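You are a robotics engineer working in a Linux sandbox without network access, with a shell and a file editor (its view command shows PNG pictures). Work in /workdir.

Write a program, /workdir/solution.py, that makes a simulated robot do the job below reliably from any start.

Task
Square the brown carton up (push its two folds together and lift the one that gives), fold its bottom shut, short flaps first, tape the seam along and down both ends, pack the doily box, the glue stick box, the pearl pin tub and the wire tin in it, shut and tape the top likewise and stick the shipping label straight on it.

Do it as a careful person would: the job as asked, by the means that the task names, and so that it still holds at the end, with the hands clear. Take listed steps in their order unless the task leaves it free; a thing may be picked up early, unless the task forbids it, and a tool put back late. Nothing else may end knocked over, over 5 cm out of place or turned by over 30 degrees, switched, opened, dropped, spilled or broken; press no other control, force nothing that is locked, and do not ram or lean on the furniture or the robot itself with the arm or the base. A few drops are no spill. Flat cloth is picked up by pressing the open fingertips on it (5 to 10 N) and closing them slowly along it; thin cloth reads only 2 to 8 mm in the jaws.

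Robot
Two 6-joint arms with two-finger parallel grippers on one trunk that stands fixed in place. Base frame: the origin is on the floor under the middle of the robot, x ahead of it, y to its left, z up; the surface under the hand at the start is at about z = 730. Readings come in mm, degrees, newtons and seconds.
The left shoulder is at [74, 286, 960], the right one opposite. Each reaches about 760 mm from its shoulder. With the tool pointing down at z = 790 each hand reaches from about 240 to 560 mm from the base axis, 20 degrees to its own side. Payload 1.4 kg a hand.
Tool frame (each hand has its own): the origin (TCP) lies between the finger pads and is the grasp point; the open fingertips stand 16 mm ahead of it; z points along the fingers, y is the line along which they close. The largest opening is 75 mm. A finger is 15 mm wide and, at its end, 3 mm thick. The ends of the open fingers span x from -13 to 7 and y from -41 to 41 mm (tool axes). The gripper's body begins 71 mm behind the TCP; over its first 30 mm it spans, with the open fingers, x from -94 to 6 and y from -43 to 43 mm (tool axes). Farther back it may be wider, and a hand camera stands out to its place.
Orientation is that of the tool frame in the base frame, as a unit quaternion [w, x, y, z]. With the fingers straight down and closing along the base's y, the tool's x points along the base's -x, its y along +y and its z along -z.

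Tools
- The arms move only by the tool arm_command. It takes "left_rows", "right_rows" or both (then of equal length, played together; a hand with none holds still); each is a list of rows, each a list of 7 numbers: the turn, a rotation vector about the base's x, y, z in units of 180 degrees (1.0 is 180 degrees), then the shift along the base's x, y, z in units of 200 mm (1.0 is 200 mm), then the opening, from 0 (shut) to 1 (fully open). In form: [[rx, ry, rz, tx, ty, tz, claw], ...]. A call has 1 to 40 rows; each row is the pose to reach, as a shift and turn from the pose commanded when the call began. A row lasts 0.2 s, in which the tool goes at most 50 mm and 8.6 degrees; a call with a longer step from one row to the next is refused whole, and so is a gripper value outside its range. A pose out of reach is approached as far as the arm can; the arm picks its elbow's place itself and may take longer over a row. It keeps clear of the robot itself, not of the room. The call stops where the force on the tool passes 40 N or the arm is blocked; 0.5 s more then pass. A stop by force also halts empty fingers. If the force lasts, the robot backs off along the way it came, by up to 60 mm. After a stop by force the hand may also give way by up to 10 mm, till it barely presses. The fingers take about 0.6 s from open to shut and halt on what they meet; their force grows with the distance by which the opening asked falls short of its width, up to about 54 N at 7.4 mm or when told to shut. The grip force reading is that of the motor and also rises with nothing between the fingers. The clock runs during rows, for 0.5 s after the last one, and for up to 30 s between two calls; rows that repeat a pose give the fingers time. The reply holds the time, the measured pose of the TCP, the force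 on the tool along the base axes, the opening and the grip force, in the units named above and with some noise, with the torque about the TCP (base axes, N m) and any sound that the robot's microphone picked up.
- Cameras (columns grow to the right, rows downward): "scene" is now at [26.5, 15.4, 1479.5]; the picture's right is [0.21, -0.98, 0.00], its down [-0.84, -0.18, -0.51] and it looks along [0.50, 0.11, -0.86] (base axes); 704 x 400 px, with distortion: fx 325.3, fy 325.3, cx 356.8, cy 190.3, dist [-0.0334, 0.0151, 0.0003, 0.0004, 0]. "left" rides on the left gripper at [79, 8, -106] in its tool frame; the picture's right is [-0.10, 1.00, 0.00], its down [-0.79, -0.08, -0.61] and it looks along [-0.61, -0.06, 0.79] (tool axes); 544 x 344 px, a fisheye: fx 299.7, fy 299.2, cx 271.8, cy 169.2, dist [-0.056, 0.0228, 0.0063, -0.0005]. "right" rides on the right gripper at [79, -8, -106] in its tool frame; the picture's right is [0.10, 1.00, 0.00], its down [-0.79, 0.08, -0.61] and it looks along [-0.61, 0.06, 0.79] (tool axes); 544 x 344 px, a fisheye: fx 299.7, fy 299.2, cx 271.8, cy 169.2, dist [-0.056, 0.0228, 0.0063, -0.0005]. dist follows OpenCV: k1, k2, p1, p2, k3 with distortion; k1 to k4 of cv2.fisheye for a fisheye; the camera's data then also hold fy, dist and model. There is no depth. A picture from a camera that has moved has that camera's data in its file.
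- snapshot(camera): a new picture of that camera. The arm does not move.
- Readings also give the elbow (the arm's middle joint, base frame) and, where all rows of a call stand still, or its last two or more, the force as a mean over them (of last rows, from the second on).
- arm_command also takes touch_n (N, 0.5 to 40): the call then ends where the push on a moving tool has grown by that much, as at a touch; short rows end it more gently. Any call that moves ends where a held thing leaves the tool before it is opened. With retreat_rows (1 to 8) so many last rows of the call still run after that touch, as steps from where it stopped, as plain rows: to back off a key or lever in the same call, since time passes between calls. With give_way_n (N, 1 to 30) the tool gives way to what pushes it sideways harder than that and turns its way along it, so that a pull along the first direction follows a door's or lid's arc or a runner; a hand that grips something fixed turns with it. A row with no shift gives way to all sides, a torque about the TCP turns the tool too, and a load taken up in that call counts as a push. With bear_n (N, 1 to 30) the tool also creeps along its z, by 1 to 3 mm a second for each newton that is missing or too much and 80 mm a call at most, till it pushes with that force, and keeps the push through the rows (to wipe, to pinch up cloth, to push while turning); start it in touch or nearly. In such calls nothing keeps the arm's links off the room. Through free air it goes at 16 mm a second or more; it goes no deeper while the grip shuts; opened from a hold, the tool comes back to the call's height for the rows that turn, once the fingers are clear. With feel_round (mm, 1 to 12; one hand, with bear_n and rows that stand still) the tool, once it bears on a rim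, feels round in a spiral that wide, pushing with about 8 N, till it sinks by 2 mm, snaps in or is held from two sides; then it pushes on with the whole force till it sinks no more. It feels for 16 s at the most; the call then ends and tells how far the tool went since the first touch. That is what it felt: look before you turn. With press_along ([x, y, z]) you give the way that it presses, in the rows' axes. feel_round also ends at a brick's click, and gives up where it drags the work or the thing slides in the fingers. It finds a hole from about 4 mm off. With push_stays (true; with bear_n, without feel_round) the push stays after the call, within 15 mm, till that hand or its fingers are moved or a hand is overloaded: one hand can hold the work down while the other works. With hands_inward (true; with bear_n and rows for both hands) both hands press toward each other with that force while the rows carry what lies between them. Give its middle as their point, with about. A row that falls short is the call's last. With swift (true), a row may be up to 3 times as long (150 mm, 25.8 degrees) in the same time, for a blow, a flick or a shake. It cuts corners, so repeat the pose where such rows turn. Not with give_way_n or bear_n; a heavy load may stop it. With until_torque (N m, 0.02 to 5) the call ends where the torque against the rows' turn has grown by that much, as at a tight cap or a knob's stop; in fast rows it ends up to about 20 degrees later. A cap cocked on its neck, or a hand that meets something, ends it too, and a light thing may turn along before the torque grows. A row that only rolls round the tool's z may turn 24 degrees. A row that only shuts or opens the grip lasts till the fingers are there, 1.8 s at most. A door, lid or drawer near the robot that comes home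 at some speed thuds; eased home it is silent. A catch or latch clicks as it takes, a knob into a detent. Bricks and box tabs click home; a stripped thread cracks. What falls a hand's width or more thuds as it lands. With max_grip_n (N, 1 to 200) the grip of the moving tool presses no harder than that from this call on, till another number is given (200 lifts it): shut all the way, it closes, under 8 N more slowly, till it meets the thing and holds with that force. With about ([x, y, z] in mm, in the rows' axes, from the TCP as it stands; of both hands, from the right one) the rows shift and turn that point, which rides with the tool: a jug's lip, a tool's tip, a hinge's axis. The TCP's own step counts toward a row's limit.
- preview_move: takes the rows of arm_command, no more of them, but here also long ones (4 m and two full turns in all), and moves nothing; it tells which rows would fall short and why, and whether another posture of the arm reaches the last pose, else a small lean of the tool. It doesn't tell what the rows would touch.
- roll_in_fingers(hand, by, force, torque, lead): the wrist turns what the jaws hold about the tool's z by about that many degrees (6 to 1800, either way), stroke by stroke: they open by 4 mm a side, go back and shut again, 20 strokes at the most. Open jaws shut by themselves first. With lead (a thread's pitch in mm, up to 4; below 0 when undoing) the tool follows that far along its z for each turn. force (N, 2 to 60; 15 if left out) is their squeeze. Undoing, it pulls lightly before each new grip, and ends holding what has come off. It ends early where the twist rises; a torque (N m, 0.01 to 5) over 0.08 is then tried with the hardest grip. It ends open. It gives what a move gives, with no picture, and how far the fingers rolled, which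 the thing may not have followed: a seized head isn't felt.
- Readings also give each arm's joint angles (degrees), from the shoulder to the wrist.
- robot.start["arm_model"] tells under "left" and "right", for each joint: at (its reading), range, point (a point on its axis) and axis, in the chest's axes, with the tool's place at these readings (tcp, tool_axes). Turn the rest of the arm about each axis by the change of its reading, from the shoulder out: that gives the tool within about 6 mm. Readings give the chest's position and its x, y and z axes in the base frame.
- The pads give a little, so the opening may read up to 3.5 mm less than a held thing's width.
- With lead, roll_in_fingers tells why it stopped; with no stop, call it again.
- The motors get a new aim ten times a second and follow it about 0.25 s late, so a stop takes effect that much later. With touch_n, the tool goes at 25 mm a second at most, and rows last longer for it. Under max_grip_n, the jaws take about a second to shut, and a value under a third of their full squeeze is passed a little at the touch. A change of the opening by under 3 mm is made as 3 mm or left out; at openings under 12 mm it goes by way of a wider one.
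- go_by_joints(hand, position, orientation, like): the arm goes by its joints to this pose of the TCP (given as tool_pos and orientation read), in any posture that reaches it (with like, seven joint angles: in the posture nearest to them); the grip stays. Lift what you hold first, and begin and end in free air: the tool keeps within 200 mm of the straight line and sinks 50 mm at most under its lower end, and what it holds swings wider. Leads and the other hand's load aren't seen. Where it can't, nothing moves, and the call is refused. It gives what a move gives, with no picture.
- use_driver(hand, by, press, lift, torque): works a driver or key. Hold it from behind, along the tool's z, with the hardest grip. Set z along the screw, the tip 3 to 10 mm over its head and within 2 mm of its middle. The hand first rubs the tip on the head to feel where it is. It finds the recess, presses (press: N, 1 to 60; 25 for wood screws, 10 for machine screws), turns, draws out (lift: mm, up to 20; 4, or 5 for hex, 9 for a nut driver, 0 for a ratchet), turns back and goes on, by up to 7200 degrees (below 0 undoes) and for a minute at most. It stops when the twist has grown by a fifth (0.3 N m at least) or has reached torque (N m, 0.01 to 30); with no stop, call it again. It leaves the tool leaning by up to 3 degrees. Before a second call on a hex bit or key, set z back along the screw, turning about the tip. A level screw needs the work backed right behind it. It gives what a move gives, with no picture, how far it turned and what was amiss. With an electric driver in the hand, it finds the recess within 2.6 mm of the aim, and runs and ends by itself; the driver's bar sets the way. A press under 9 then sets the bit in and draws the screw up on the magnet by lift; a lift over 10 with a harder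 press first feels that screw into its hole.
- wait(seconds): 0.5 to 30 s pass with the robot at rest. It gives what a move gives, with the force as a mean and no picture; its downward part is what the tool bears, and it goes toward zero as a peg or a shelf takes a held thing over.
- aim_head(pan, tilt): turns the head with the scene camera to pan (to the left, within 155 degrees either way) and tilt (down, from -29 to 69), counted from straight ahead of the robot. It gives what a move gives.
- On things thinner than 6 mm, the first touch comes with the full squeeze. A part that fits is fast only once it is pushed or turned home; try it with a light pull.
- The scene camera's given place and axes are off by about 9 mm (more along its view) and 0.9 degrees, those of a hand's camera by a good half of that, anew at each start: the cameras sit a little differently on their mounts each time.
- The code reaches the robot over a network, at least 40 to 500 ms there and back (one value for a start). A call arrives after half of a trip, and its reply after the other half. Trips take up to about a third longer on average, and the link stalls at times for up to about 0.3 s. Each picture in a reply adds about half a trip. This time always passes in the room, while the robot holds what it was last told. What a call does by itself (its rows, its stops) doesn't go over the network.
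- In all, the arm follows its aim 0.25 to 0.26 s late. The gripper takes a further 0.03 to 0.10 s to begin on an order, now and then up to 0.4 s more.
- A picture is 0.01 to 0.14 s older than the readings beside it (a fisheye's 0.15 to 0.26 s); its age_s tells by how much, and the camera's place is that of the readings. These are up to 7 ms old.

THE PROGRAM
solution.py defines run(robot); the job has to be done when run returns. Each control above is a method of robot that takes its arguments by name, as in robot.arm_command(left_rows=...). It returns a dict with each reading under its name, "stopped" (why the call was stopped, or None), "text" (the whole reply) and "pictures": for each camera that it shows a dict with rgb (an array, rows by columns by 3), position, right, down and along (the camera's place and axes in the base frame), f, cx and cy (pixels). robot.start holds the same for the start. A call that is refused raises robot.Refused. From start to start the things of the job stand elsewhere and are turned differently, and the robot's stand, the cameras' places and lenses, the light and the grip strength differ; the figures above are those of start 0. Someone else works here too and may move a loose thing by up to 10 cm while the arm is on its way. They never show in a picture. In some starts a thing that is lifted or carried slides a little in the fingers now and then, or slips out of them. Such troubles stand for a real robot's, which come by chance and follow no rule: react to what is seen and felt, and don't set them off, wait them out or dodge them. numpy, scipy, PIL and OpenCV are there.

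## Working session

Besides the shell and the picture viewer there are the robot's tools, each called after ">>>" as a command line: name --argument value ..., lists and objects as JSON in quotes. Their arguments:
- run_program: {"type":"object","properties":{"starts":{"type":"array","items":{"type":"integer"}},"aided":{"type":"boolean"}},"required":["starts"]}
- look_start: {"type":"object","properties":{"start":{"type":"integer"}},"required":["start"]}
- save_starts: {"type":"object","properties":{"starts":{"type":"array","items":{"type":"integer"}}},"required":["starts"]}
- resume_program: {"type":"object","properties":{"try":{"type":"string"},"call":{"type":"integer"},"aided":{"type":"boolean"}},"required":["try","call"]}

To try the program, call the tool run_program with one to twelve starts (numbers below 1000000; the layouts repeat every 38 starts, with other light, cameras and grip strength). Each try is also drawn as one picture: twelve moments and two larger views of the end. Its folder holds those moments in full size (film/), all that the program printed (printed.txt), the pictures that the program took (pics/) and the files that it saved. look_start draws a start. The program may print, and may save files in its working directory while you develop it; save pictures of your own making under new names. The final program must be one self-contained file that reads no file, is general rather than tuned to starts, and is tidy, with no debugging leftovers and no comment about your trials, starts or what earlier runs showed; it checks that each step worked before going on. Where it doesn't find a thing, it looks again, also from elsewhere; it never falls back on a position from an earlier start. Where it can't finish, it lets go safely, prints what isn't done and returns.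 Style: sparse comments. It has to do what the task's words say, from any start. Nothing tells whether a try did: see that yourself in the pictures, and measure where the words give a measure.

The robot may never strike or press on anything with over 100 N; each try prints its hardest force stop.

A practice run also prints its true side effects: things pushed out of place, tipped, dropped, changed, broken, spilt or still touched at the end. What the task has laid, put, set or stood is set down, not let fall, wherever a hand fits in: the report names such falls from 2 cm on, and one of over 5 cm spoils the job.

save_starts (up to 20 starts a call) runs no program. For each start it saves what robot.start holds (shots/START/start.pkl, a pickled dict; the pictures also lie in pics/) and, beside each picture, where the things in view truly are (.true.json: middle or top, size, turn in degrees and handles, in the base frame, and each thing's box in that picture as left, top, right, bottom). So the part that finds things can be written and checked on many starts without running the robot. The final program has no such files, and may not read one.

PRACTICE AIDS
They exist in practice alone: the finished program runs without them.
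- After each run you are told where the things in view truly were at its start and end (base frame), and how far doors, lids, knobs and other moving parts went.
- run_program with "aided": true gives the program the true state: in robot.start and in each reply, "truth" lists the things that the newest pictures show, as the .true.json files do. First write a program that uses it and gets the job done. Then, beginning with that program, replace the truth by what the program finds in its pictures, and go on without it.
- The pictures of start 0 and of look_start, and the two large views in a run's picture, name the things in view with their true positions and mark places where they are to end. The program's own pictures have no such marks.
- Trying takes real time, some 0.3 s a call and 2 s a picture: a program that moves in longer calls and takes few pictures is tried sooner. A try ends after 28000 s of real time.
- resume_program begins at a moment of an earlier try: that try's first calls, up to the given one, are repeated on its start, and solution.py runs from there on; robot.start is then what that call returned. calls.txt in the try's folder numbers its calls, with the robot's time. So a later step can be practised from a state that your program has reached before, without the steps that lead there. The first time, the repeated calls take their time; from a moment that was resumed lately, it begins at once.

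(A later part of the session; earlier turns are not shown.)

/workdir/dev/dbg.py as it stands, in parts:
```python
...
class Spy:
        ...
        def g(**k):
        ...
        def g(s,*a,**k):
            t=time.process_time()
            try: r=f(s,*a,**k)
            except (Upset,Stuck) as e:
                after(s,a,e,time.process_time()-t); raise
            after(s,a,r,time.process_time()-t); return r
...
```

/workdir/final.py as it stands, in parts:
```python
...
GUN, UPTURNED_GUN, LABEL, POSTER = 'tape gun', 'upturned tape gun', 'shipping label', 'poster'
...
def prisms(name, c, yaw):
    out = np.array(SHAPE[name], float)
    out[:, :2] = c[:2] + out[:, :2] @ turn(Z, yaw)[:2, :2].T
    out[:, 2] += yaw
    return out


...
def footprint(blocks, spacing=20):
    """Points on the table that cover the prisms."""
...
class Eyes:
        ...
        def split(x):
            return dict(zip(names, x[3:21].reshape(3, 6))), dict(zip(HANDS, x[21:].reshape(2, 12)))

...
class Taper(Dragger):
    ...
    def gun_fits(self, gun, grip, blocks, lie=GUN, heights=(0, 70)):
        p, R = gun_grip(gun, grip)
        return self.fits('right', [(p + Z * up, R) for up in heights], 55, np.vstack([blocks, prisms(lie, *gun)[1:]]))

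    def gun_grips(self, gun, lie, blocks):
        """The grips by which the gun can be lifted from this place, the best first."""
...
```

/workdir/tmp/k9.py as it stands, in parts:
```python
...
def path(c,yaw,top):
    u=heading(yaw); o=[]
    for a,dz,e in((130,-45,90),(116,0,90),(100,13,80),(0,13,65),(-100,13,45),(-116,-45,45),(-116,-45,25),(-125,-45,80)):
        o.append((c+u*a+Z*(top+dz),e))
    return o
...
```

```bash
cd /workdir; cat dev/eyes.py; ls tmp | head -100; ls shots | wc -l
```

```text
from shapes import *

AHEAD = (0, 60)
ARM_SPREAD = vec(1.2, 0.6, 1, 3, 2, 2, 9, 9, 4, 0.5, 0.5, 1)
LENS_SPREAD = {'scene': vec(9, 9, 12, 0.9, 0.9, 0.9), 'left': vec(5, 5, 6, 0.5, 0.5, 0.5), 'right': vec(5, 5, 6, 0.5, 0.5, 0.5)}
POSTURES = {
    'left': ((350, 140, 890, 20, -25, -40), (260, -90, 870, 10, 10, -45), (250, -90, 950, -5, 5, -20),
             (300, 90, 850, -60, 30, 0), (370, -120, 850, -80, 50, -10), (380, 140, 870, -80, 25, -15),
             (410, 30, 870, -85, -20, 40), (380, 20, 860, -65, 55, 30)),
    'right': ((360, -110, 850, 35, 55, 25), (330, -210, 880, 30, 10, 25), (260, 150, 920, -45, 35, 45),
              (280, 20, 920, -20, -15, 40), (250, -30, 970, -40, -15, 5), (285, -230, 940, -45, 15, 45),
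              (400, -50, 860, -30, 50, 0), (330, -240, 940, 40, 0, -45))}
LEAST_WORTH = {GUN: 0.5, UPTURNED_GUN: 0.38, DOILIES: 0.42, GLUE: 0.42, TUB: 0.52, TIN: 0.55, LABEL: 0.75}
OPEN, SPRUNG, SHUT = (0, 0, 0, 0), (90, 90, 50, 50), (90, 90, 90, 90)


def place(x):
    return vec(x[0], x[1], TABLE), float(x[2])


def apart(a, b, period=360):
    """Between two places: the distance and the turn."""
    return vec(np.linalg.norm((a[0] - b[0])[:2]), abs(wrap(a[1] - b[1], period)))


class Eyes:
    def __init__(self, rig):
        self.rig = rig
        self.head = None
        self.tints = {}
        self.places, self.lies, self.doubted = {}, {}, {}
        self.bare = self.extent = np.ones(GRID.shape[:2], bool)
        self.backdrop = False  # where the head's usual picture is brown without the carton

    def view(self, name):
        cam = self.rig.snap(name)
        if name not in self.tints:
            self.tints[name] = table_tint([cam])
        return View(cam, self.tints[name], self.backdrop if name == 'scene' and self.head == AHEAD else False)

    def look(self, way=AHEAD):
        if way != self.head:
            self.head = way
            self.rig.state = self.rig.robot.aim_head(pan=float(way[0]), tilt=float(way[1]))
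        return self.view('scene')

    def on_table(self, points):
        beyond = cv2.distanceTransform((~self.extent).astype(np.uint8), cv2.DIST_L2, 5) * CELL
        near = beyond[cells(np.maximum(points, (HIDDEN, -999, 0)))] < 25
        return near & (np.abs(points[..., :2] - (520, -40)) < (430, 680)).all(-1)

    def blocks(self, *but):
        return np.vstack([prisms(self.lies.get(name, name), *at) for name, at in self.places.items() if name not in but])

    def map_table(self, view):
        """Finds where the table is bare and how far it extends."""
        bare = (view.plan(view.table) > 0.5) & (GRID[..., 0] > HIDDEN)
        bare = cv2.morphologyEx(bare.astype(np.uint8), cv2.MORPH_OPEN, np.ones((3, 3)))
        _, patch = cv2.connectedComponents(bare)
        middle = np.bincount(patch[(np.abs(GRID[..., :2] - (450, -50)) < (170, 350)).all(2) & (bare > 0)])
        self.bare = np.isin(patch, np.flatnonzero(middle > 150))
        hull = cv2.convexHull(cv2.findNonZero(self.bare.astype(np.uint8)))
        self.extent = cv2.fillConvexPoly(np.zeros_like(bare), hull, 1) > 0
        glare = self.extent & (view.plan(view.light >= 245) > 0.5)
        self.bare = cv2.morphologyEx((self.bare | glare).astype(np.uint8), cv2.MORPH_CLOSE, np.ones((3, 3))) > 0

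    def find_poster(self, view):
        """The largest pale patch on the table; its long near edge is the poster's foot."""
        brown = cv2.dilate((view.share('card') > 0.3).astype(np.uint8), np.ones((3, 3)))
        own = cv2.convexHull(view.cam.project(footprint(prisms(FLAT, *self.places[FLAT]) + (0, 0, 0, 50, 50, 0, 0))).astype(np.int32))
        self.backdrop = cv2.fillConvexPoly(brown, own, 0) > 0
        pale = view.plan((view.light > 0.8 * view.level) & ~view.table & (np.linalg.norm(view.tint, axis=2) < 0.36)) > 0.5
        pale = cv2.morphologyEx((pale & (room_in(self.extent) > 8)).astype(np.uint8), cv2.MORPH_OPEN, np.ones((3, 3)))
        count, patch, stats, _ = cv2.connectedComponentsWithStats(pale)
        if count > 1 and stats[1:, 4].max() * CELL ** 2 > 15000:
            pts = GRID[patch == 1 + stats[1:, 4].argmax()]
            depth = {yaw: pts @ heading(yaw) - np.percentile(pts @ heading(yaw), 1) for yaw in range(-55, 56)}
            yaw = max(depth, key=lambda yaw: np.sum(np.abs(depth[yaw]) < 8))
            u, v = axes(yaw)
            foot = pts[np.abs(depth[yaw] - 6) < 10]
            self.places[POSTER] = u * (foot @ u).min() + v * ((foot @ v).min() + (foot @ v).max()) / 2 + Z * TABLE, yaw

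    def note(self, view, name):
        """Looks for a thing in a picture and keeps its place and the way it lies."""
        def allowed(points):
            if name == TUB and GUN in self.places:  # the gun's hub and handle have the colour of the tub's lid
                return self.on_table(points) & (gaps(points, prisms(self.lies[GUN], *self.places[GUN])) > 8)
            if name == LABEL:  # and white between the black fingers like the label
                hands = view.cam.on_plane(view.cam.project([p for p, _ in self.rig.aim.values()]), TABLE + 75)
                clear = np.linalg.norm(points[..., None, :2] - hands[:, :2], axis=-1).min(-1) > 110
                return self.on_table(points) & clear & (points[..., 0] > HIDDEN + 40)
            return self.on_table(points)

        for lie in (name, *FALLEN.get(name, ())):
            worth, x = view.locate(lie, allowed)
            if worth > LEAST_WORTH.get(lie, 0.62):
                self.places[name], self.lies[name] = place(x), lie
                return True
        return False

    def survey(self, names):
        view = self.look()
        self.map_table(view)
        for name in names:
            if name == POSTER:
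                self.find_poster(view)
            elif not self.note(view, name):
                self.find(name)

    def find(self, name):
        """With the head first, then with the hands' cameras from above."""
        for way in (AHEAD, (30, 55), (-30, 55)):
            if self.note(self.look(way), name):
                return self.places[name]
        for h, side in (('left', 1), ('right', -1))[::1 if name in (DOILIES, GLUE, LABEL) else -1]:
            posts = [(vec(x, y * side, 985), down(yaw * side, pitch))
                     for x, y, yaw, pitch in ((230, 330, 0, -12), (330, 230, 90, 0), (260, 60, -10, -8), (400, 200, 0, 0))]
            if name in self.places and (last := self.places[name][0])[1] * side > 0:
                posts.insert(0, (np.maximum(last, (260, -999, 985)), down(bearing(last - self.rig.kin[h].base))))
            for post in posts:
                self.rig.follow({h: [(*self.rig.eased(h, *post, 4), 75)]}, step=45)
                if found := self.note(self.view(h), name):
                    break
            self.rig.home(h)
            if found:
                return self.places[name]
        raise Stuck(f"the {name} can't be found")

    def confirm(self, h, name, trust=0.6):
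        """Checks with a hand's camera that a thing is still at its place, and corrects that a little."""
        view = self.view(h)
        c, yaw = self.places[name]
        x = view.refine(self.lies[name], [vec(*c[:2], yaw)])
        right, wrong, area = view.cover(placed(self.lies[name], x)[:2])
        shift, turned = apart(place(x), (c, yaw))
        if right < 0.12 * area or wrong > (0.3 if self.lies[name] == name else 0.6) * right or shift > 16 or turned > 10:
            before, self.doubted[name] = self.doubted.get(name), (c, yaw)
            if before and max(apart(before, (c, yaw), 180)) < 6:  # the head has since seen it there again
                return c, yaw
            raise Upset(f'the {name} has moved')
        self.places[name] = place(vec(*c[:2], yaw) * (1 - trust) + x * trust)
        return self.places[name]

    def calibrate(self):
        """Pictures of the flat carton from many postures tell where the hands and cameras truly are."""
        rig = self.rig
        c, yaw = self.find(FLAT)
        cams = [self.look(way).cam for way in ((-25, 55), (20, 66), AHEAD)]
        shift = np.clip(c + 70 * heading(yaw) - (380, -80, TABLE), (-5, -70, 0), (50, 60, 0))
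        for h in HANDS:
            own = []
            for posture in POSTURES[h]:
                with suppress(Short):
                    rig.move(h, *rig.eased(h, posture[:3] + shift, down(*posture[3:]), 4), 75, step=45, spin=8)
                own.append(rig.snap(h))
            rig.home(h)
            self.tints[h] = table_tint(own)
            cams += [View(cam, self.tints[h]).cam for cam in own]
        if max(apart(self.find(FLAT), (c, yaw))) > 4:
            raise Upset('the carton has moved')
        self.solve(cams, c, yaw)

    def solve(self, cams, c, yaw):
        rig = self.rig
        names = ('scene', *HANDS)
        spread = np.concatenate([vec(30, 30, 10), *(LENS_SPREAD[n] for n in names), ARM_SPREAD, ARM_SPREAD])

        def split(x):
            return dict(zip(names, x[3:21].reshape(3, 6))), dict(zip(HANDS, x[21:].reshape(2, 12)))

        def model(x):
            lens, arm = split(x)
            return (lying(c + vec(*x[:2], 0), yaw + x[2], 2.1),
                    [rig.viewpoint(cam, lens[cam.name], arm.get(cam.name)) for cam in cams])

        x, share = fit(cams, model, np.zeros(45), lambda x: x / spread, (80, 55, 35, 20, 12, 6, 3, 3))
        if share < 0.25:
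            raise Upset("the pictures of the carton don't agree")
        rig.lens_error, arm = split(x)
        for h in HANDS:
            rig.kin[h].error = arm[h]
            rig.aim[h] = rig.kin[h].true(*rig.order[h])
        return x, share

    def carton(self, shape, guesses, loose=(), view=None):
        """Fits shape(c, yaw, skew, further values) to the head's picture.

        guesses: (c, yaw, skew) to begin from; loose: the further values as they are expected.
        Returns c, yaw, skew, these values and how well the outline agrees (0 to 1).
        """
        view = view or self.look()

        def model(x):
            return [('card', corners(shape(*place(x), x[3], *([x[4:]] if len(loose) else []))))]

        def cost(x):
            return np.sum((x[4:] - loose) ** 2) / 60 + 50 * max(0, 2 - x[3])

        starts = [vec(*c[:2], yaw, skew, *loose) for c, yaw, skew in guesses]
        x = view.match(model, starts, (8, 8, 5, 6) + (0,) * len(loose), cost)
        if len(loose):
            x = view.match(model, [x], (2, 2, 1, 2) + (8,) * len(loose), cost)
        pts = model(x)[0][1]
        right, wrong, area = view.inside('card', pts)
        middle = pts.mean(0)
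        spill = view.inside('card', middle + (pts - middle) * 1.15)[0] - right
        there = right > 0.25 * area and self.on_table(middle)
        return *place(x), x[3], x[4:], 1 - (wrong + spill) / (0.2 * area) if there else 0.0

    def expect(self, shape, c, yaw, skew, slack=12):
        """Checks, with the hands already near, that the carton is still at its place."""
        view = self.look()
        x = view.match(lambda x: [('card', corners(shape(*place(x), skew)))], [vec(*c[:2], yaw)], (6, 6, 3),
                       lambda x: 2 * np.hypot(*(x[:2] - c[:2])) + 2 * abs(x[2] - yaw))
        if (apart(place(x), (c, yaw)) > vec(slack, slack / 1.5)).any():
            raise Upset('the carton has moved')
        return x
__pycache__
a.png
b.png
c1.py
c2.py
c3.py
c4.py
c5.py
c6.py
c7.py
c8.py
cal.pkl
cal.py
cal2.py
col.py
crops.py
d1.py
f1.py
f2.py
f3.py
fc0.txt
fc1.txt
find0.txt
fitarm.py
flapcheck.py
g1.py
gunconf.py
gunev.py
gunev0.pkl
gunev1.pkl
gunrep.py
gunrows.pkl
gunset.py
gunslide.py
gunview.py
k1.py
k10.py
k11.py
k12.py
k2.py
k3.py
k4.py
k5.py
k6.py
k7.py
k8.py
k9.py
labk.py
lay.py
m0.png
m1.png
m2.png
n.pkl
o.pkl
p1.py
plot_all.py
poster.png
reach.py
slidtest.py
sw.py
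t1.py
t2.py
t3.py
t4.py
t5.py
t6.py
t_col.py
t_conf.py
t_dry_tape.py
t_far.py
t_find.py
t_flip.py
t_flip2.py
t_g.py
t_g2.py
t_gap.py
t_gun.py
t_leg.py
t_poster.py
t_poster2.py
t_poster3.py
t_reach.py
t_share.py
t_tips.py
t_x.py
tab.png
tape1.py
tape2.py
things.py
v1.png
v2.png
v8112.png
v8121.png
verify.py
verify2.py
walls.py
158
```

```bash
cd /workdir; cat dev/dbg.py | sed -n 1,280p
```

```text
from main import *
import pickle, os, json, glob, sys, time, traceback, inspect
np.set_printoptions(precision=1, suppress=True, linewidth=200)
TRUTH_NAME={UPTURNED_GUN:'teal tape gun',DOILIES:DOILIES,GLUE:GLUE,TUB:TUB,TIN:TIN,GUN:'teal tape gun',LABEL:LABEL,FLAT:'brown carton'}
class Halt(Exception): pass
LOG=[]
def log(*a,show=False):
    line=' '.join(str(x) for x in a); LOG.append(line)
    if show: print(line)
def where():
    f=[x for x in inspect.stack(0) if x.filename.endswith(('job.py','tape.py','pack.py','main.py','eyes.py'))]
    return '<'.join(f'{x.function}:{x.lineno}' for x in f[:2])
class Spy:
    """Wraps the robot: logs each call, keeps truth."""
    def __init__(s, robot):
        s.r=robot; s.start=robot.start; s.Refused=robot.Refused; s.n=0; s.truth={}; s.fresh=set(); s.time=0; s.peak=0
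        s._t(robot.start)
    def _t(s,r):
        if r.get('pictures'): s.fresh={t['name'] for t in r.get('truth',[]) or []}
        for t in r.get('truth',[]) or []: s.truth[t['name']]=t
    def __getattr__(s,name):
        f=getattr(s.r,name)
        def g(**k):
            r=f(**k); s.n+=1; s._t(r); s.time=r.get('time',s.time)
            if r.get('heard'): log(f'  #{s.n} HEARD',r['heard'],where(),show=not set(map(str,np.ravel(r['heard'])))<={'rip','snap'} and 'thud' in str(r['heard']))
            if name=='go_by_joints':
                h=k['hand']; d=np.array(r[h+'_tool_pos'])-s.last[h+'_tool_pos']
                if np.abs(d).max()>4: log(f'  #{s.n} anchor {h} moved {d}',where())
            elif name not in('snapshot','preview_move','aim_head'):
                s.last=r
                hs=[h for h in HANDS if h+'_rows' in k or k.get('hand')==h]
                o={a:b for a,b in k.items() if not a.endswith('_rows') and a not in ('like','position','orientation','hand')}
                line=f'  #{s.n} {where()} {o if o else ""} '
                for h in hs or HANDS:
                    line+=f"{h[0].upper()} {np.array(r[h+'_tool_pos'])} F{np.array(r[h+'_ft_force'])} o{r[h+'_opening']} "
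                known=('left_','right_','chest','head','time','text','truth','pictures','stopped','heard')
                ex={a:b for a,b in r.items() if not a.startswith(known) and 'joints allow' not in a}
                bad=any('out of reach' in a or 'leant' in a for a in r) or bool(r['stopped'] and 'as much as was asked' not in r['stopped'])
                log(line, (r['stopped'] or '').replace('; the commanded pose now lies on the row\'s line, as far along as the tool got',' [line]').replace('the force on the tool changed by as much as was asked','touch'), ex or '',show=bad)
            return r
        return g
def load_cam(path):
    d=json.load(open(path+'.json')); d['rgb']=cv2.imread(path+'.png')[...,::-1]
    return Camera(d,os.path.basename(path).split('_')[1])
def rectify(cam,z,x0,x1,y0,y1,s=2.0,grid=50):
    xs=np.arange(x1,x0,-1/s); ys=np.arange(y1,y0,-1/s)
    P=np.stack([*np.meshgrid(xs,ys,indexing='ij'),np.full((len(xs),len(ys)),z)],-1)
    px=cam.project(P).astype(np.float32)
    im=cv2.remap(np.ascontiguousarray(cam.rgb[...,::-1]),px[...,0],px[...,1],cv2.INTER_CUBIC)
    if grid:
        ov=im.copy()
        for x in np.arange(math.ceil(x0/grid)*grid,x1,grid):
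            r=int((x1-x)*s); cv2.line(ov,(0,r),(im.shape[1],r),(255,255,255),1); cv2.putText(im,str(int(x)),(0,r-2),0,0.4,(0,0,255),1); cv2.putText(ov,str(int(x)),(0,r-2),0,0.4,(0,0,255),1)
        for y in np.arange(math.ceil(y0/grid)*grid,y1,grid):
            c=int((y1-y)*s); cv2.line(ov,(c,0),(c,im.shape[0]),(255,255,255),1); cv2.putText(im,str(int(y)),(c+1,10),0,0.4,(0,0,255),1); cv2.putText(ov,str(int(y)),(c+1,10),0,0.4,(0,0,255),1)
        im=cv2.addWeighted(im,0.6,ov,0.4,0)
    return im
def tile(ims,c):
    H=max(i.shape[0] for i in ims); W=max(i.shape[1] for i in ims); rows=(len(ims)+c-1)//c
    m=np.zeros((rows*H,c*W,3),np.uint8)
    for k,i in enumerate(ims): m[k//c*H:k//c*H+i.shape[0],k%c*W:k%c*W+i.shape[1]]=i
    return m
def carton_state(T):
    o=[]; c=T.get('brown carton')
    if c: o.append(f"c{[round(x) for x in c['centre']]} y{c['yaw']:.0f} t{c['tilt']}")
    for n,t in sorted(T.items()):
        if 'now' in t and abs(t['now'])>1.5 and 'back wall' not in n and 'right wall' not in n: o.append(''.join(w[0] for w in n.split()[2:])+f"={t['now']:.0f}")
    return ' '.join(o)
def true_carton(T):
    """place as the shapes count it"""
    t=T['brown carton']; skew=T.get('brown carton left wall',{}).get('now',2.0); c=vec(*t['centre'][:2],730); z=t['centre'][2]; yaw=t['yaw']
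    if z<745 and t['tilt'] is not None and 'brown carton left top flap' in T and 'brown carton right top flap' in T and skew<20:
        yaw=bearing(np.subtract(T['brown carton right top flap']['centre'],T['brown carton left top flap']['centre']))
    if z<745 or z>865: return c,yaw,skew
    if z<800: return c-heading(yaw+180-skew)*71.75,yaw,180-skew
    return c+heading(yaw+skew)*71.75,yaw,skew
def offline_kin(s=2):
    st=pickle.load(open(f'/workdir/shots/{s}/start.pkl','rb'))
    return {h:Kinematics(st['arm_model'][h],np.array(st['chest position'])) for h in HANDS}
def hand_points(jaws=75):
    g=jaws/2; P=[]
    for s in(-1,1):
        for x,z,t in((7,16,3),(-8,16,3),(-29,-5,10),(-50,-27,16),(-72,-36,19),(-94,-45,23),(-94,-60,23),(7,-60,23),(7,-48,23),(7,-16,13)):
            P+=[(x,s*g,z),(x,s*(g+t),z)]
        P+=[(x,s*43,z) for x in(-94,-44,6) for z in(-60,-82)]
        P+=[(95,s*20,-119),(79,s*20,-103),(79,s*20,-135),(40,0,-117)]
    P+=[(-44+30*math.cos(a),30*math.sin(a),z) for a in np.arange(0,6.2,.785) for z in(-120,-165,-210)]
    return np.array(P,float)
def plate_clear(p,R,jaws=75):
    P=p+hand_points(jaws)@R.T
    return np.maximum(P[:,0]-160,P[:,2]-862).min()
def arm_spheres(kin,p,R,jaws):
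    q,P=kin.solve(p,R)
    if q is None: return None
    _,_,ax,_=kin.forward(q); s,el,j4,w=P; d=unit(w-j4); n=ax[1]; a5=np.cross(d,n)
    L=lambda a,b,k: [a+(b-a)*t for t in np.linspace(0,1,k)]
    o=[(c,33.3) for c in L(w+a5*68+d*5.6,w+d*5.6,3)]+[(c,36) for c in L(j4,el,14)]+[(c,40) for c in L(el,s,10)]+[(el+unit(np.cross(j4-el,n))*25,85)]+[(j4+n*s*12+a5*3.6,43.3) for s in(-1,1)]
    o+=[(c,24) for c in L(w,p+R@vec(-44,0,-100),4)]+[(p+R@vec(a,s*40,-69),5) for a in np.linspace(-87,-3,4) for s in(-1,0,1)]
    o+=[(c,6) for s in(-1,1) for c in L(p+R@vec(0,s*(jaws/2+2),8),p+R@vec(-15,s*(jaws/2+12),-45),3)+[p+R@vec(-50,s*(jaws/2+12),-40),p+R@vec(-84,s*(jaws/2+12),-50)]]
    o+=[(p+R@vec(79,0,-119),16),(p+R@vec(40,0,-117),10),(p+R@vec(-88,0,-100),10)]
    return np.array([a for a,b in o]),np.array([b for a,b in o])
GUN_SPHERES=np.array([(x,-17,0,17) for x in range(-145,-20,20)]+[(36.5+36*math.cos(a),10+36*math.sin(a),z,17) for a in np.arange(0,6.2,.785) for z in(-12,12)]+[(140.5,-49.5,z,13) for z in(-16,16)]+[(105,-30,z,13) for z in(-16,16)])
def arm_gap(K,left,right,hold=None):
    A=arm_spheres(K['left'],*left);B=arm_spheres(K['right'],*right)
    if A is None or B is None: return -99
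    if hold is not None:
        B=np.vstack([B[0],right[0]+(GUN_SPHERES[:,:3]-hold[0])@hold[1]@right[1].T]),np.r_[B[1],GUN_SPHERES[:,3]]
    return (np.linalg.norm(A[0][:,None]-B[0],axis=2)-A[1][:,None]-B[1]).min()

VIEWS={}
def watch(spy):
    """Logs what the eyes find beside the truth."""
    def wrap_(cls,name,after):
        f=getattr(cls,name); f=getattr(f,'plain',f)
        def g(s,*a,**k):
            t=time.process_time()
            try: r=f(s,*a,**k)
            except (Upset,Stuck) as e:
                after(s,a,e,time.process_time()-t); raise
            after(s,a,r,time.process_time()-t); return r
        g.plain=f; setattr(cls,name,g)
    def err(name,at):
        t=spy.truth.get(TRUTH_NAME.get(name))
        if not t: return ''
        c,yaw=(true_carton(spy.truth)[:2] if name==FLAT else (vec(*t['centre']),t['yaw']))
        return f"err {(at[0]-c)[:2]} {0 if name in ROUND else wrap(at[1]-yaw,180):.1f}"+('' if t['name'] in spy.fresh else ' (old)')+(f" TILT {t['tilt']}" if name!=FLAT and (t['tilt'] or 0)>8 and name!=GUN else '')
    TRACE[:]=[lambda *a: log('  ~',*a,show=a[0]=='label' and a[2]>0.1)]
    play=getattr(Rig.play,'plain',Rig.play)
    def checked(s,tracks,*a,**k):
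        at={h:(*s.aim[h],s.jaws[h]) for h in HANDS}; m=99; gap=pl=999; n=len(next(iter(tracks.values())))
        for i in sorted({*range(0,n,2),n-1}):
            for h,t in tracks.items(): at[h]=t[i]; m=min(m,s.kin[h].margin(*t[i][:2])); pl=min(pl,plate_clear(*t[i]))
            if np.linalg.norm(at['left'][0]-at['right'][0])<450: gap=min(gap,arm_gap(s.kin,at['left'],at['right'],spy.job.hold))
        if m<3 or gap<8 or pl<8: log(f'  ? #{spy.n+1} {where()} margin {m:.0f} gap {gap:.0f} plate {pl:.0f}')
        return play(s,tracks,*a,**k)
    checked.plain=play; Rig.play=checked
    def snap(s,a,cam,dt): VIEWS[spy.n]=dict(name=cam.name,p=cam.p,R=cam.R,truth={k:v for k,v in spy.truth.items() if k in spy.fresh},where=where(),hands={h:(*s.pose(h),s.opening(h)) for h in HANDS})
    wrap_(Rig,'snap',snap)
    wrap_(View,'locate',lambda s,a,r,dt: log(f'@{spy.n} locate {a[0]} worth {r[0]:.2f} {r[1]}',err(a[0],place(r[1])),f'{dt:.1f}s'))
    wrap_(Eyes,'confirm',lambda s,a,r,dt: log(f'@{spy.n} confirm {a[1]}',r if isinstance(r,Exception) else '',err(a[1],s.places[a[1]])))
    def carton_(s,a,r,dt):
        o=''
        if 'brown carton' in spy.truth:
            c,yaw,sk=true_carton(spy.truth); o=f'err {(r[0]-c)[:2]} {wrap(r[1]-yaw,180):.1f} {r[2]-sk:.1f} | '+carton_state(spy.truth)
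        log(f'@{spy.n} carton {r[0][:2]} {r[1]:.1f} skew {r[2]:.1f} {r[3]} agree {r[4]:.2f}',o,f'{dt:.1f}s')
    wrap_(Eyes,'carton',carton_)
    wrap_(Eyes,'expect',lambda s,a,r,dt: log(f'@{spy.n} expect',r if isinstance(r,Exception) else r-vec(*a[1][:2],a[2]),carton_state(spy.truth)))
    wrap_(Eyes,'solve',lambda s,a,r,dt: log(f'@{spy.n} solve',r if isinstance(r,Exception) else f'{r[1]:.2f} {r[0]}',f'{dt:.1f}s'))
    for cls,name in ((Taper,'taped'),(Packer,'packed'),(Labeller,'label_seen'),(Taper,'parking'),(Dragger,'drag_plan'),(Packer,'spot'),(Job,'squaring_place')):
        if hasattr(cls,name): wrap_(cls,name,lambda s,a,r,dt,name=name: log(f'@{spy.n} {name}',np.round(r,2).tolist() if name in('taped','label_seen') and not isinstance(r,Exception) else r,f'{dt:.1f}s',show=name in('taped','label_seen')))
    for cls in (Upset,Stuck):
        def init(s,*a,cls=cls): Exception.__init__(s,*a); log(f'!! #{spy.n} {cls.__name__}',*[str(x)[:110] for x in a],where(),show=True)
        cls.__init__=init
def state_line(spy):
    T=spy.truth; o=carton_state(T)
    if 'brown carton' in T:
        c,yaw,_=true_carton(T); u,v=axes(yaw)
        for n in (*SIZE,LABEL):
            t=T.get(n)
            if t and np.linalg.norm(t['centre'][:2]-c[:2])<110: d=t['centre']-c; o+=f" | {n.split()[0]} {d@u:.0f},{d@v:.0f},{d[2]:.0f} y{wrap(t['yaw']-yaw,180):.0f} t{t['tilt']}"
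    return o
def save(job,spy,name):
    rig=job.rig; keep=rig.robot,rig.state; rig.robot=None; rig.state={k:v for k,v in rig.state.items() if k!='pictures'}
    pickle.dump(dict(job=job,n=spy.n,truth=spy.truth),open(f'ck_{name}.pkl','wb')); rig.robot,rig.state=keep
def begin(robot,ck=None):
    spy=Spy(robot); watch(spy)
    if not ck: spy.job=Job(Rig(spy)); return spy,spy.job
    run,name=ck.split('/')
    d=pickle.load(open(run_dir(run)+f'/ck_{name}.pkl','rb'))
    job=spy.job=d['job']; fresh=Job(Rig.__new__(Rig)); job.__dict__={**fresh.__dict__,**job.__dict__}; job.eyes.__dict__={**fresh.eyes.__dict__,**job.eyes.__dict__}; job.rig.robot=spy; job.home=job.rig.home; job.rig.heard=''
    if 'left_tool_pos' in robot.start: job.rig.state=robot.start
    spy.n=d['n']; spy.truth={**d['truth'],**spy.truth}
    return spy,job
def finish():
    open('log.txt','w').write('\n'.join(LOG)+'\n'); pickle.dump(VIEWS,open('views.pkl','wb')); LOG.clear(); VIEWS.clear()
def debug_run(robot,ck=None,last=99,brief=False,upset=0,before=None,faults=None):
    spy,job=begin(robot,ck); faults and inject(spy,*faults); first=int(ck.split('/')[1]) if ck else 0
    try:
        if before: before(job)
        if upset:
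            rig=job.rig; spy.n=upset
            for h in HANDS: rig.aim[h],rig.order[h],rig.jaws[h]=rig.pose(h),rig.reading(h),rig.opening(h)
            job.withdraw()
        for k,(name,*step) in enumerate(job.steps()):
            if k<first: continue
            save(job,spy,k)
            log(f'== {k} {name} call {spy.n} t{spy.time:.0f} |',state_line(spy),show=not brief)
            if k>last: break
            job.attempt(*step)
        else: log('== done call',spy.n,f't{spy.time:.0f}',state_line(spy),show=True)
    except Stuck: log('STUCK in',k,name,state_line(spy),show=True)
    except Exception: log(traceback.format_exc()[-1500:],show=True)
    finally: finish()
def run_dir(run): return sorted(glob.glob(f'/workdir/runs/{run}_*' if '_' not in run else f'/workdir/runs/{run.replace("_","_start")}'))[-1]
def old_cam(run,n):
    d=run_dir(run); V=pickle.load(open(d+'/views.pkl','rb')); rec=V[n]
    files=sorted((f for f in glob.glob(f"{d}/pics/*.png") if not os.path.basename(f).startswith('000')),key=lambda f:int(os.path.basename(f).split('_')[0]))
    cam=load_cam(files[len(files)-len(V)+list(V).index(n)][:-4]); cam.p,cam.R=rec['p'],rec['R']; assert cam.name==rec['name']
    return cam,rec
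def old_job(run,k=None):
    d=run_dir(run)
    return pickle.load(open(sorted(glob.glob(d+'/ck_*.pkl'),key=os.path.getmtime)[-1] if k is None else f'{d}/ck_{k}.pkl','rb'))['job']
def old_view(run,n):
    """The View of call n of a run, with its calibrated pose and record."""
    cam,rec=old_cam(run,n); tints=old_job(run).eyes.tints
    return View(cam,tints[cam.name] if cam.name in tints else table_tint([cam])),rec

class DryRobot:
    """Follows each command perfectly."""
    Refused=Halt
class DryRig(Rig):
    def __init__(s,start=2,verbose=1):
        s.kin=offline_kin(start); s.aim=dict(HOME); s.jaws={h:75. for h in HANDS}; s.verbose=verbose; s.worst=[99,999,999]; s.state={}; s.robot=None; s.heard=''; s.job=None
    def pose(s,h): return s.aim[h]
    def force(s,h): return Z*0
    def opening(s,h): return s.jaws[h]
    def wait(s,t): pass
    def home(s,*hands):
        for h in hands or HANDS: s.follow({h:[s.eased(h,s.aim[h][0]+Z*max(0,1000-s.aim[h][0][2]),s.aim[h][1]),HOME[h]]})
    def play(s,tracks,**o):
        m={h:99 for h in tracks}; gap=999; pl=999
        for i in range(len(next(iter(tracks.values())))):
            for h,t in tracks.items():
                s.aim[h],s.jaws[h]=t[i][:2],t[i][2]; m[h]=min(m[h],s.kin[h].margin(*t[i][:2])); pl=min(pl,plate_clear(*t[i]))
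            gap=min(gap,arm_gap(s.kin,*[(*s.aim[h],s.jaws[h]) for h in HANDS],s.job.hold))
        s.worst=[min(s.worst[0],*m.values()),min(s.worst[1],gap),min(s.worst[2],pl)]
        if s.verbose and (s.verbose>1 or min(m.values())<8 or gap<25 or pl<15):
            print('  ',where(),{h[0]:round(v) for h,v in m.items()},'gap',round(gap),'plate',round(pl))
class DryEyes(Eyes):
    def expect(s,*a,**k): pass
    def confirm(s,h,name,trust=0): return s.places[name]
def dry(start=2,verbose=1,press=False):
    rig=DryRig(start,verbose); job=Job(rig); job.eyes=DryEyes(rig); rig.job=job; job.bear=lambda h,f: 0.0
    if not press: job.press=lambda h,p,R,*a: (p,R)
    return job

def spy_gun(pictures=True):
    """After each stroke with the gun: its true pose in the carton's frame."""
    follow=getattr(Rig.follow,'plain',Rig.follow)
    def f(s,paths,*a,**k):
        r=follow(s,paths,*a,**k); spy=s.robot; w=where()
        if w.startswith(('draw','tape:')) and 'right' in paths and spy.job.hold:
            cam=s.snap('scene'); T=spy.truth; g=T['teal tape gun']; c,yaw,_=true_carton(T); u,v=axes(yaw)
            top=c+Z*((TALL if T['brown carton']['centre'][2]>820 else LOW)+BOARD/2)
            d=vec(*g['handles'][0])-g['centre']; t=math.degrees(math.atan2(-d@u,d[2]))+math.degrees(math.atan2(17,94))*-1
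            x=-tilted(Z,-u,t); y=cross(-v,x); at=g['centre']+x*ROLLER[0]+y*ROLLER[1]-top
            p,R=s.pose('right'); G=R@spy.job.hold[1].T; est=p+G@(ROLLER-spy.job.hold[0])-top
            log(f'  g#{spy.n} {w} true {vec(at@u,at@v,at[2])} tilt {t:.0f} side {math.degrees(math.asin(unit(d)@v)):.0f} | est {vec(est@u,est@v,est[2])} tilt {math.degrees(math.atan2(G[:,0]@u,-G[2,0])):.0f} | F{s.force("right")@np.column_stack([u,v,Z])} ',show=True)
        return r
    f.plain=follow; Rig.follow=f

def draw_plan(view,blocks=(),masks=(),x0=150,x1=850,y0=-650,y1=550,s=0.8):
    im=rectify(view.cam,TABLE,x0,x1,y0,y1,s,100)
    P=lambda p: np.column_stack([(y1-p[:,1])*s,(x1-p[:,0])*s]).astype(np.int32)
    for mask,col in masks:
        for c in cv2.findContours(mask.astype(np.uint8),cv2.RETR_LIST,cv2.CHAIN_APPROX_NONE)[0]: cv2.polylines(im,[P(GRID[c[:,0,1],c[:,0,0]])],True,col,1)
    for B,col in blocks:
        for c in cv2.findContours((gaps(GRID,B)<0).astype(np.uint8),cv2.RETR_LIST,cv2.CHAIN_APPROX_NONE)[0]: cv2.polylines(im,[P(GRID[c[:,0,1],c[:,0,0]])],True,col,1)
    return im

def inject(spy,chance,most=3,only=None,seed=0):
    """Opens the carrying hand by itself now and then, to try the recovery."""
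    rng=np.random.default_rng(int(np.asarray(spy.start['pictures']['scene']['rgb']).sum())+seed if 'pictures' in spy.start else seed)
    play=Rig.play; left=[most]
    def faulty(s,tracks,carrying=False,**k):
        w=where(); n=len(next(iter(tracks.values())))
        if carrying and left[0] and len(tracks)==1 and not w.startswith(('draw','stand_up','flip')) and (not only or re.search(only,w)) and rng.random()<chance*min(1,n/14):
            left[0]-=1; (h,t),=tracks.items(); i=int(rng.integers(0,n)); o=s.opening(h)
            t=t+[t[-1]]*3
            play(s,{h:t[:i]+[(p,R,min(75,o+16)) for p,R,_ in t[i:i+3]]+[(*t[i+2][:2],min(75,o+16))]*2},**k)
            s.grip(h,0)
            raise Upset(f'INJECTED drop row {i}/{n} at {s.pose(h)[0].round()} {w}')
        return play(s,tracks,carrying,**k)
    faulty.plain=play.plain; Rig.play=faulty
```

```bash
cd /workdir; cat > tmp/gunhome.py <<'EOF'
import sys,glob,os; sys.path.insert(0,'/workdir/dev')
from dbg import *
best={}
for f in sorted(glob.glob('/workdir/runs/*/ck_14.pkl'),key=os.path.getmtime):
    d=os.path.dirname(f); s=int(d.split('start')[-1].split('_')[0]); best.setdefault(s%38,[]).append(d)
for L in sorted(best):
    d=best[L][-1]
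    try: ck=pickle.load(open(d+'/ck_14.pkl','rb'))
    except Exception as e: print(L,d,'ERR',e); continue
    job=ck['job']; eyes=job.eyes
    first=pickle.load(open(d+'/ck_1.pkl','rb'))['job'].eyes.lies[GUN] if os.path.exists(d+'/ck_1.pkl') else '?'
    blocks=eyes.blocks(GUN); g=job.gun_park
    grips=job.gun_grips(g,GUN,blocks)
    ok=[gr for gr in grips if job.gun_fits(job.gun_home,gr,blocks)>=0]
    print(L,os.path.basename(d),'n',ck['n'],'home',job.gun_home[0][:2],round(job.gun_home[1]),first,'park',g[0][:2],g[1],'grips',len(grips),'ok',len(ok),'minx',footprint(prisms(GUN,*job.gun_home))[:,0].min().round(), 'homegrips',len(job.gun_grips(job.gun_home,GUN,blocks)))
print(sorted(set(range(38))-set(best)))
EOF
python3 tmp/gunhome.py
```

```text
0 153_start7030 n 513 home [ 453.7 -468.6] 24 tape gun park [ 447.9 -475.9] 56 grips 24 ok 16 minx 316.0 homegrips 18
1 153_start7031 n 536 home [ 510.5 -483.2] 21 tape gun park [ 507.9 -455.9] 56 grips 26 ok 14 minx 370.0 homegrips 14
2 158_start7032 n 541 home [ 496.2 -403. ] 15 tape gun park [ 513.  -417.2] 64 grips 25 ok 13 minx 350.0 homegrips 14
3 153_start7033 n 619 home [ 215.6 -300.1] -24 tape gun park [ 413.  -317.2] 64 grips 26 ok 0 minx 64.0 homegrips 0
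4 158_start7034 n 532 home [ 477.8 -446.9] 20 tape gun park [ 487.9 -455.9] 56 grips 26 ok 14 minx 336.0 homegrips 14
5 158_start7035 n 572 home [ 434.8 -487.4] 20 tape gun park [ 447.9 -495.9] 56 grips 24 ok 16 minx 293.0 homegrips 18
6 158_start7036 n 574 home [ 505.1 -476.3] 17 tape gun park [ 487.9 -455.9] 56 grips 26 ok 14 minx 360.0 homegrips 14
7 158_start7037 n 521 home [ 433.6 -489.9] 20 tape gun park [ 447.9 -495.9] 56 grips 23 ok 15 minx 292.0 homegrips 18
8 158_start7038 n 564 home [ 430.6 -405.7] 22 tape gun park [ 453.  -417.2] 64 grips 24 ok 12 minx 291.0 homegrips 14
9 158_start7039 n 562 home [ 436.8 -482.9] 21 tape gun park [ 427.9 -495.9] 56 grips 23 ok 15 minx 296.0 homegrips 18
10 158_start7040 n 542 home [ 485.7 -452.5] 21 tape gun park [ 507.9 -455.9] 56 grips 26 ok 14 minx 344.0 homegrips 14
11 158_start7041 n 639 home [ 435.4 -414.7] 21 tape gun park [ 453.  -417.2] 64 grips 24 ok 12 minx 294.0 homegrips 14
12 158_start7042 n 533 home [ 434.3 -412.4] 17 tape gun park [ 453.  -437.2] 64 grips 22 ok 10 minx 290.0 homegrips 14
13 158_start7043 n 567 home [ 500.5 -398.6] 22 tape gun park [ 513.  -397.2] 64 grips 26 ok 14 minx 360.0 homegrips 14
14 152_start7044 n 568 home [ 214.5 -298.9] -21 tape gun park [ 407.9 -335.9] 56 grips 25 ok 0 minx 61.0 homegrips 0
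15 150_start7007 n 613 home [ 439.  -398.7] 25 tape gun park [ 453.  -417.2] 64 grips 23 ok 12 minx 303.0 homegrips 15
16 150_start7008 n 562 home [ 508.8 -414.1] 17 tape gun park [ 533.  -417.2] 64 grips 25 ok 13 minx 364.0 homegrips 14
17 150_start7009 n 558 home [ 428.7 -388.3] 20 tape gun park [ 453.  -397.2] 64 grips 24 ok 12 minx 287.0 homegrips 14
18 150_start7010 n 560 home [ 444.7 -475.3] 26 tape gun park [ 447.9 -475.9] 56 grips 25 ok 18 minx 309.0 homegrips 19
19 150_start7011 n 572 home [ 440.4 -402.4] 23 tape gun park [ 473.  -417.2] 64 grips 24 ok 13 minx 302.0 homegrips 15
20 152_start7012 n 519 home [ 431.5 -412.8] 20 tape gun park [ 453.  -417.2] 64 grips 24 ok 12 minx 289.0 homegrips 14
21 152_start7013 n 537 home [ 475.6 -448.5] 21 tape gun park [ 487.9 -455.9] 56 grips 26 ok 14 minx 334.0 homegrips 14
22 152_start7014 n 559 home [ 436.9 -484.7] 21 tape gun park [ 447.9 -475.9] 56 grips 25 ok 16 minx 296.0 homegrips 17
23 152_start7015 n 560 home [ 467.6 -449. ] 19 tape gun park [ 487.9 -455.9] 56 grips 26 ok 14 minx 325.0 homegrips 14
24 152_start7016 n 529 home [ 445.3 -453.4] 17 tape gun park [ 467.9 -475.9] 56 grips 24 ok 13 minx 300.0 homegrips 15
25 152_start7017 n 519 home [ 543.5 -519.4] 20 tape gun park [ 487.9 -455.9] 56 grips 26 ok 12 minx 402.0 homegrips 12
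26 152_start7018 n 505 home [ 513.4 -408.2] 22 tape gun park [ 527.9 -415.9] 56 grips 26 ok 14 minx 373.0 homegrips 14
27 152_start7019 n 529 home [ 473.9 -443.4] 22 tape gun park [ 487.9 -455.9] 56 grips 26 ok 15 minx 333.0 homegrips 15
28 152_start7020 n 630 home [ 452.  -401.9] 19 tape gun park [ 473.  -417.2] 64 grips 23 ok 11 minx 309.0 homegrips 14
29 153_start7021 n 581 home [ 408.7 -369. ] 29 tape gun park [ 433.  -377.2] 64 grips 25 ok 15 minx 277.0 homegrips 16
30 153_start7022 n 584 home [ 509.4 -483.9] 21 tape gun park [ 493.  -457.2] 64 grips 23 ok 12 minx 368.0 homegrips 15
31 153_start7023 n 557 home [ 436.6 -414. ] 21 tape gun park [ 453.  -437.2] 64 grips 22 ok 11 minx 296.0 homegrips 15
32 153_start7024 n 545 home [ 440.9 -343.4] 15 tape gun park [ 473.  -357.2] 64 grips 26 ok 14 minx 295.0 homegrips 14
33 153_start7025 n 518 home [ 437.3 -483.6] 22 tape gun park [ 447.9 -475.9] 56 grips 24 ok 16 minx 297.0 homegrips 18
34 153_start7026 n 535 home [ 414.3 -378.4] 25 tape gun park [ 433.  -397.2] 64 grips 23 ok 12 minx 278.0 homegrips 15
35 140_start4063 n 539 home [ 540.  -447.1] 25 tape gun park [ 527.9 -435.9] 56 grips 26 ok 14 minx 403.0 homegrips 14
36 140_start4064 n 542 home [ 437.9 -409.8] 22 tape gun park [ 453.  -417.2] 64 grips 24 ok 12 minx 298.0 homegrips 14
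37 153_start7029 n 570 home [ 507.4 -486.8] 21 tape gun park [ 487.9 -475.9] 56 grips 25 ok 13 minx 367.0 homegrips 14
[]
```

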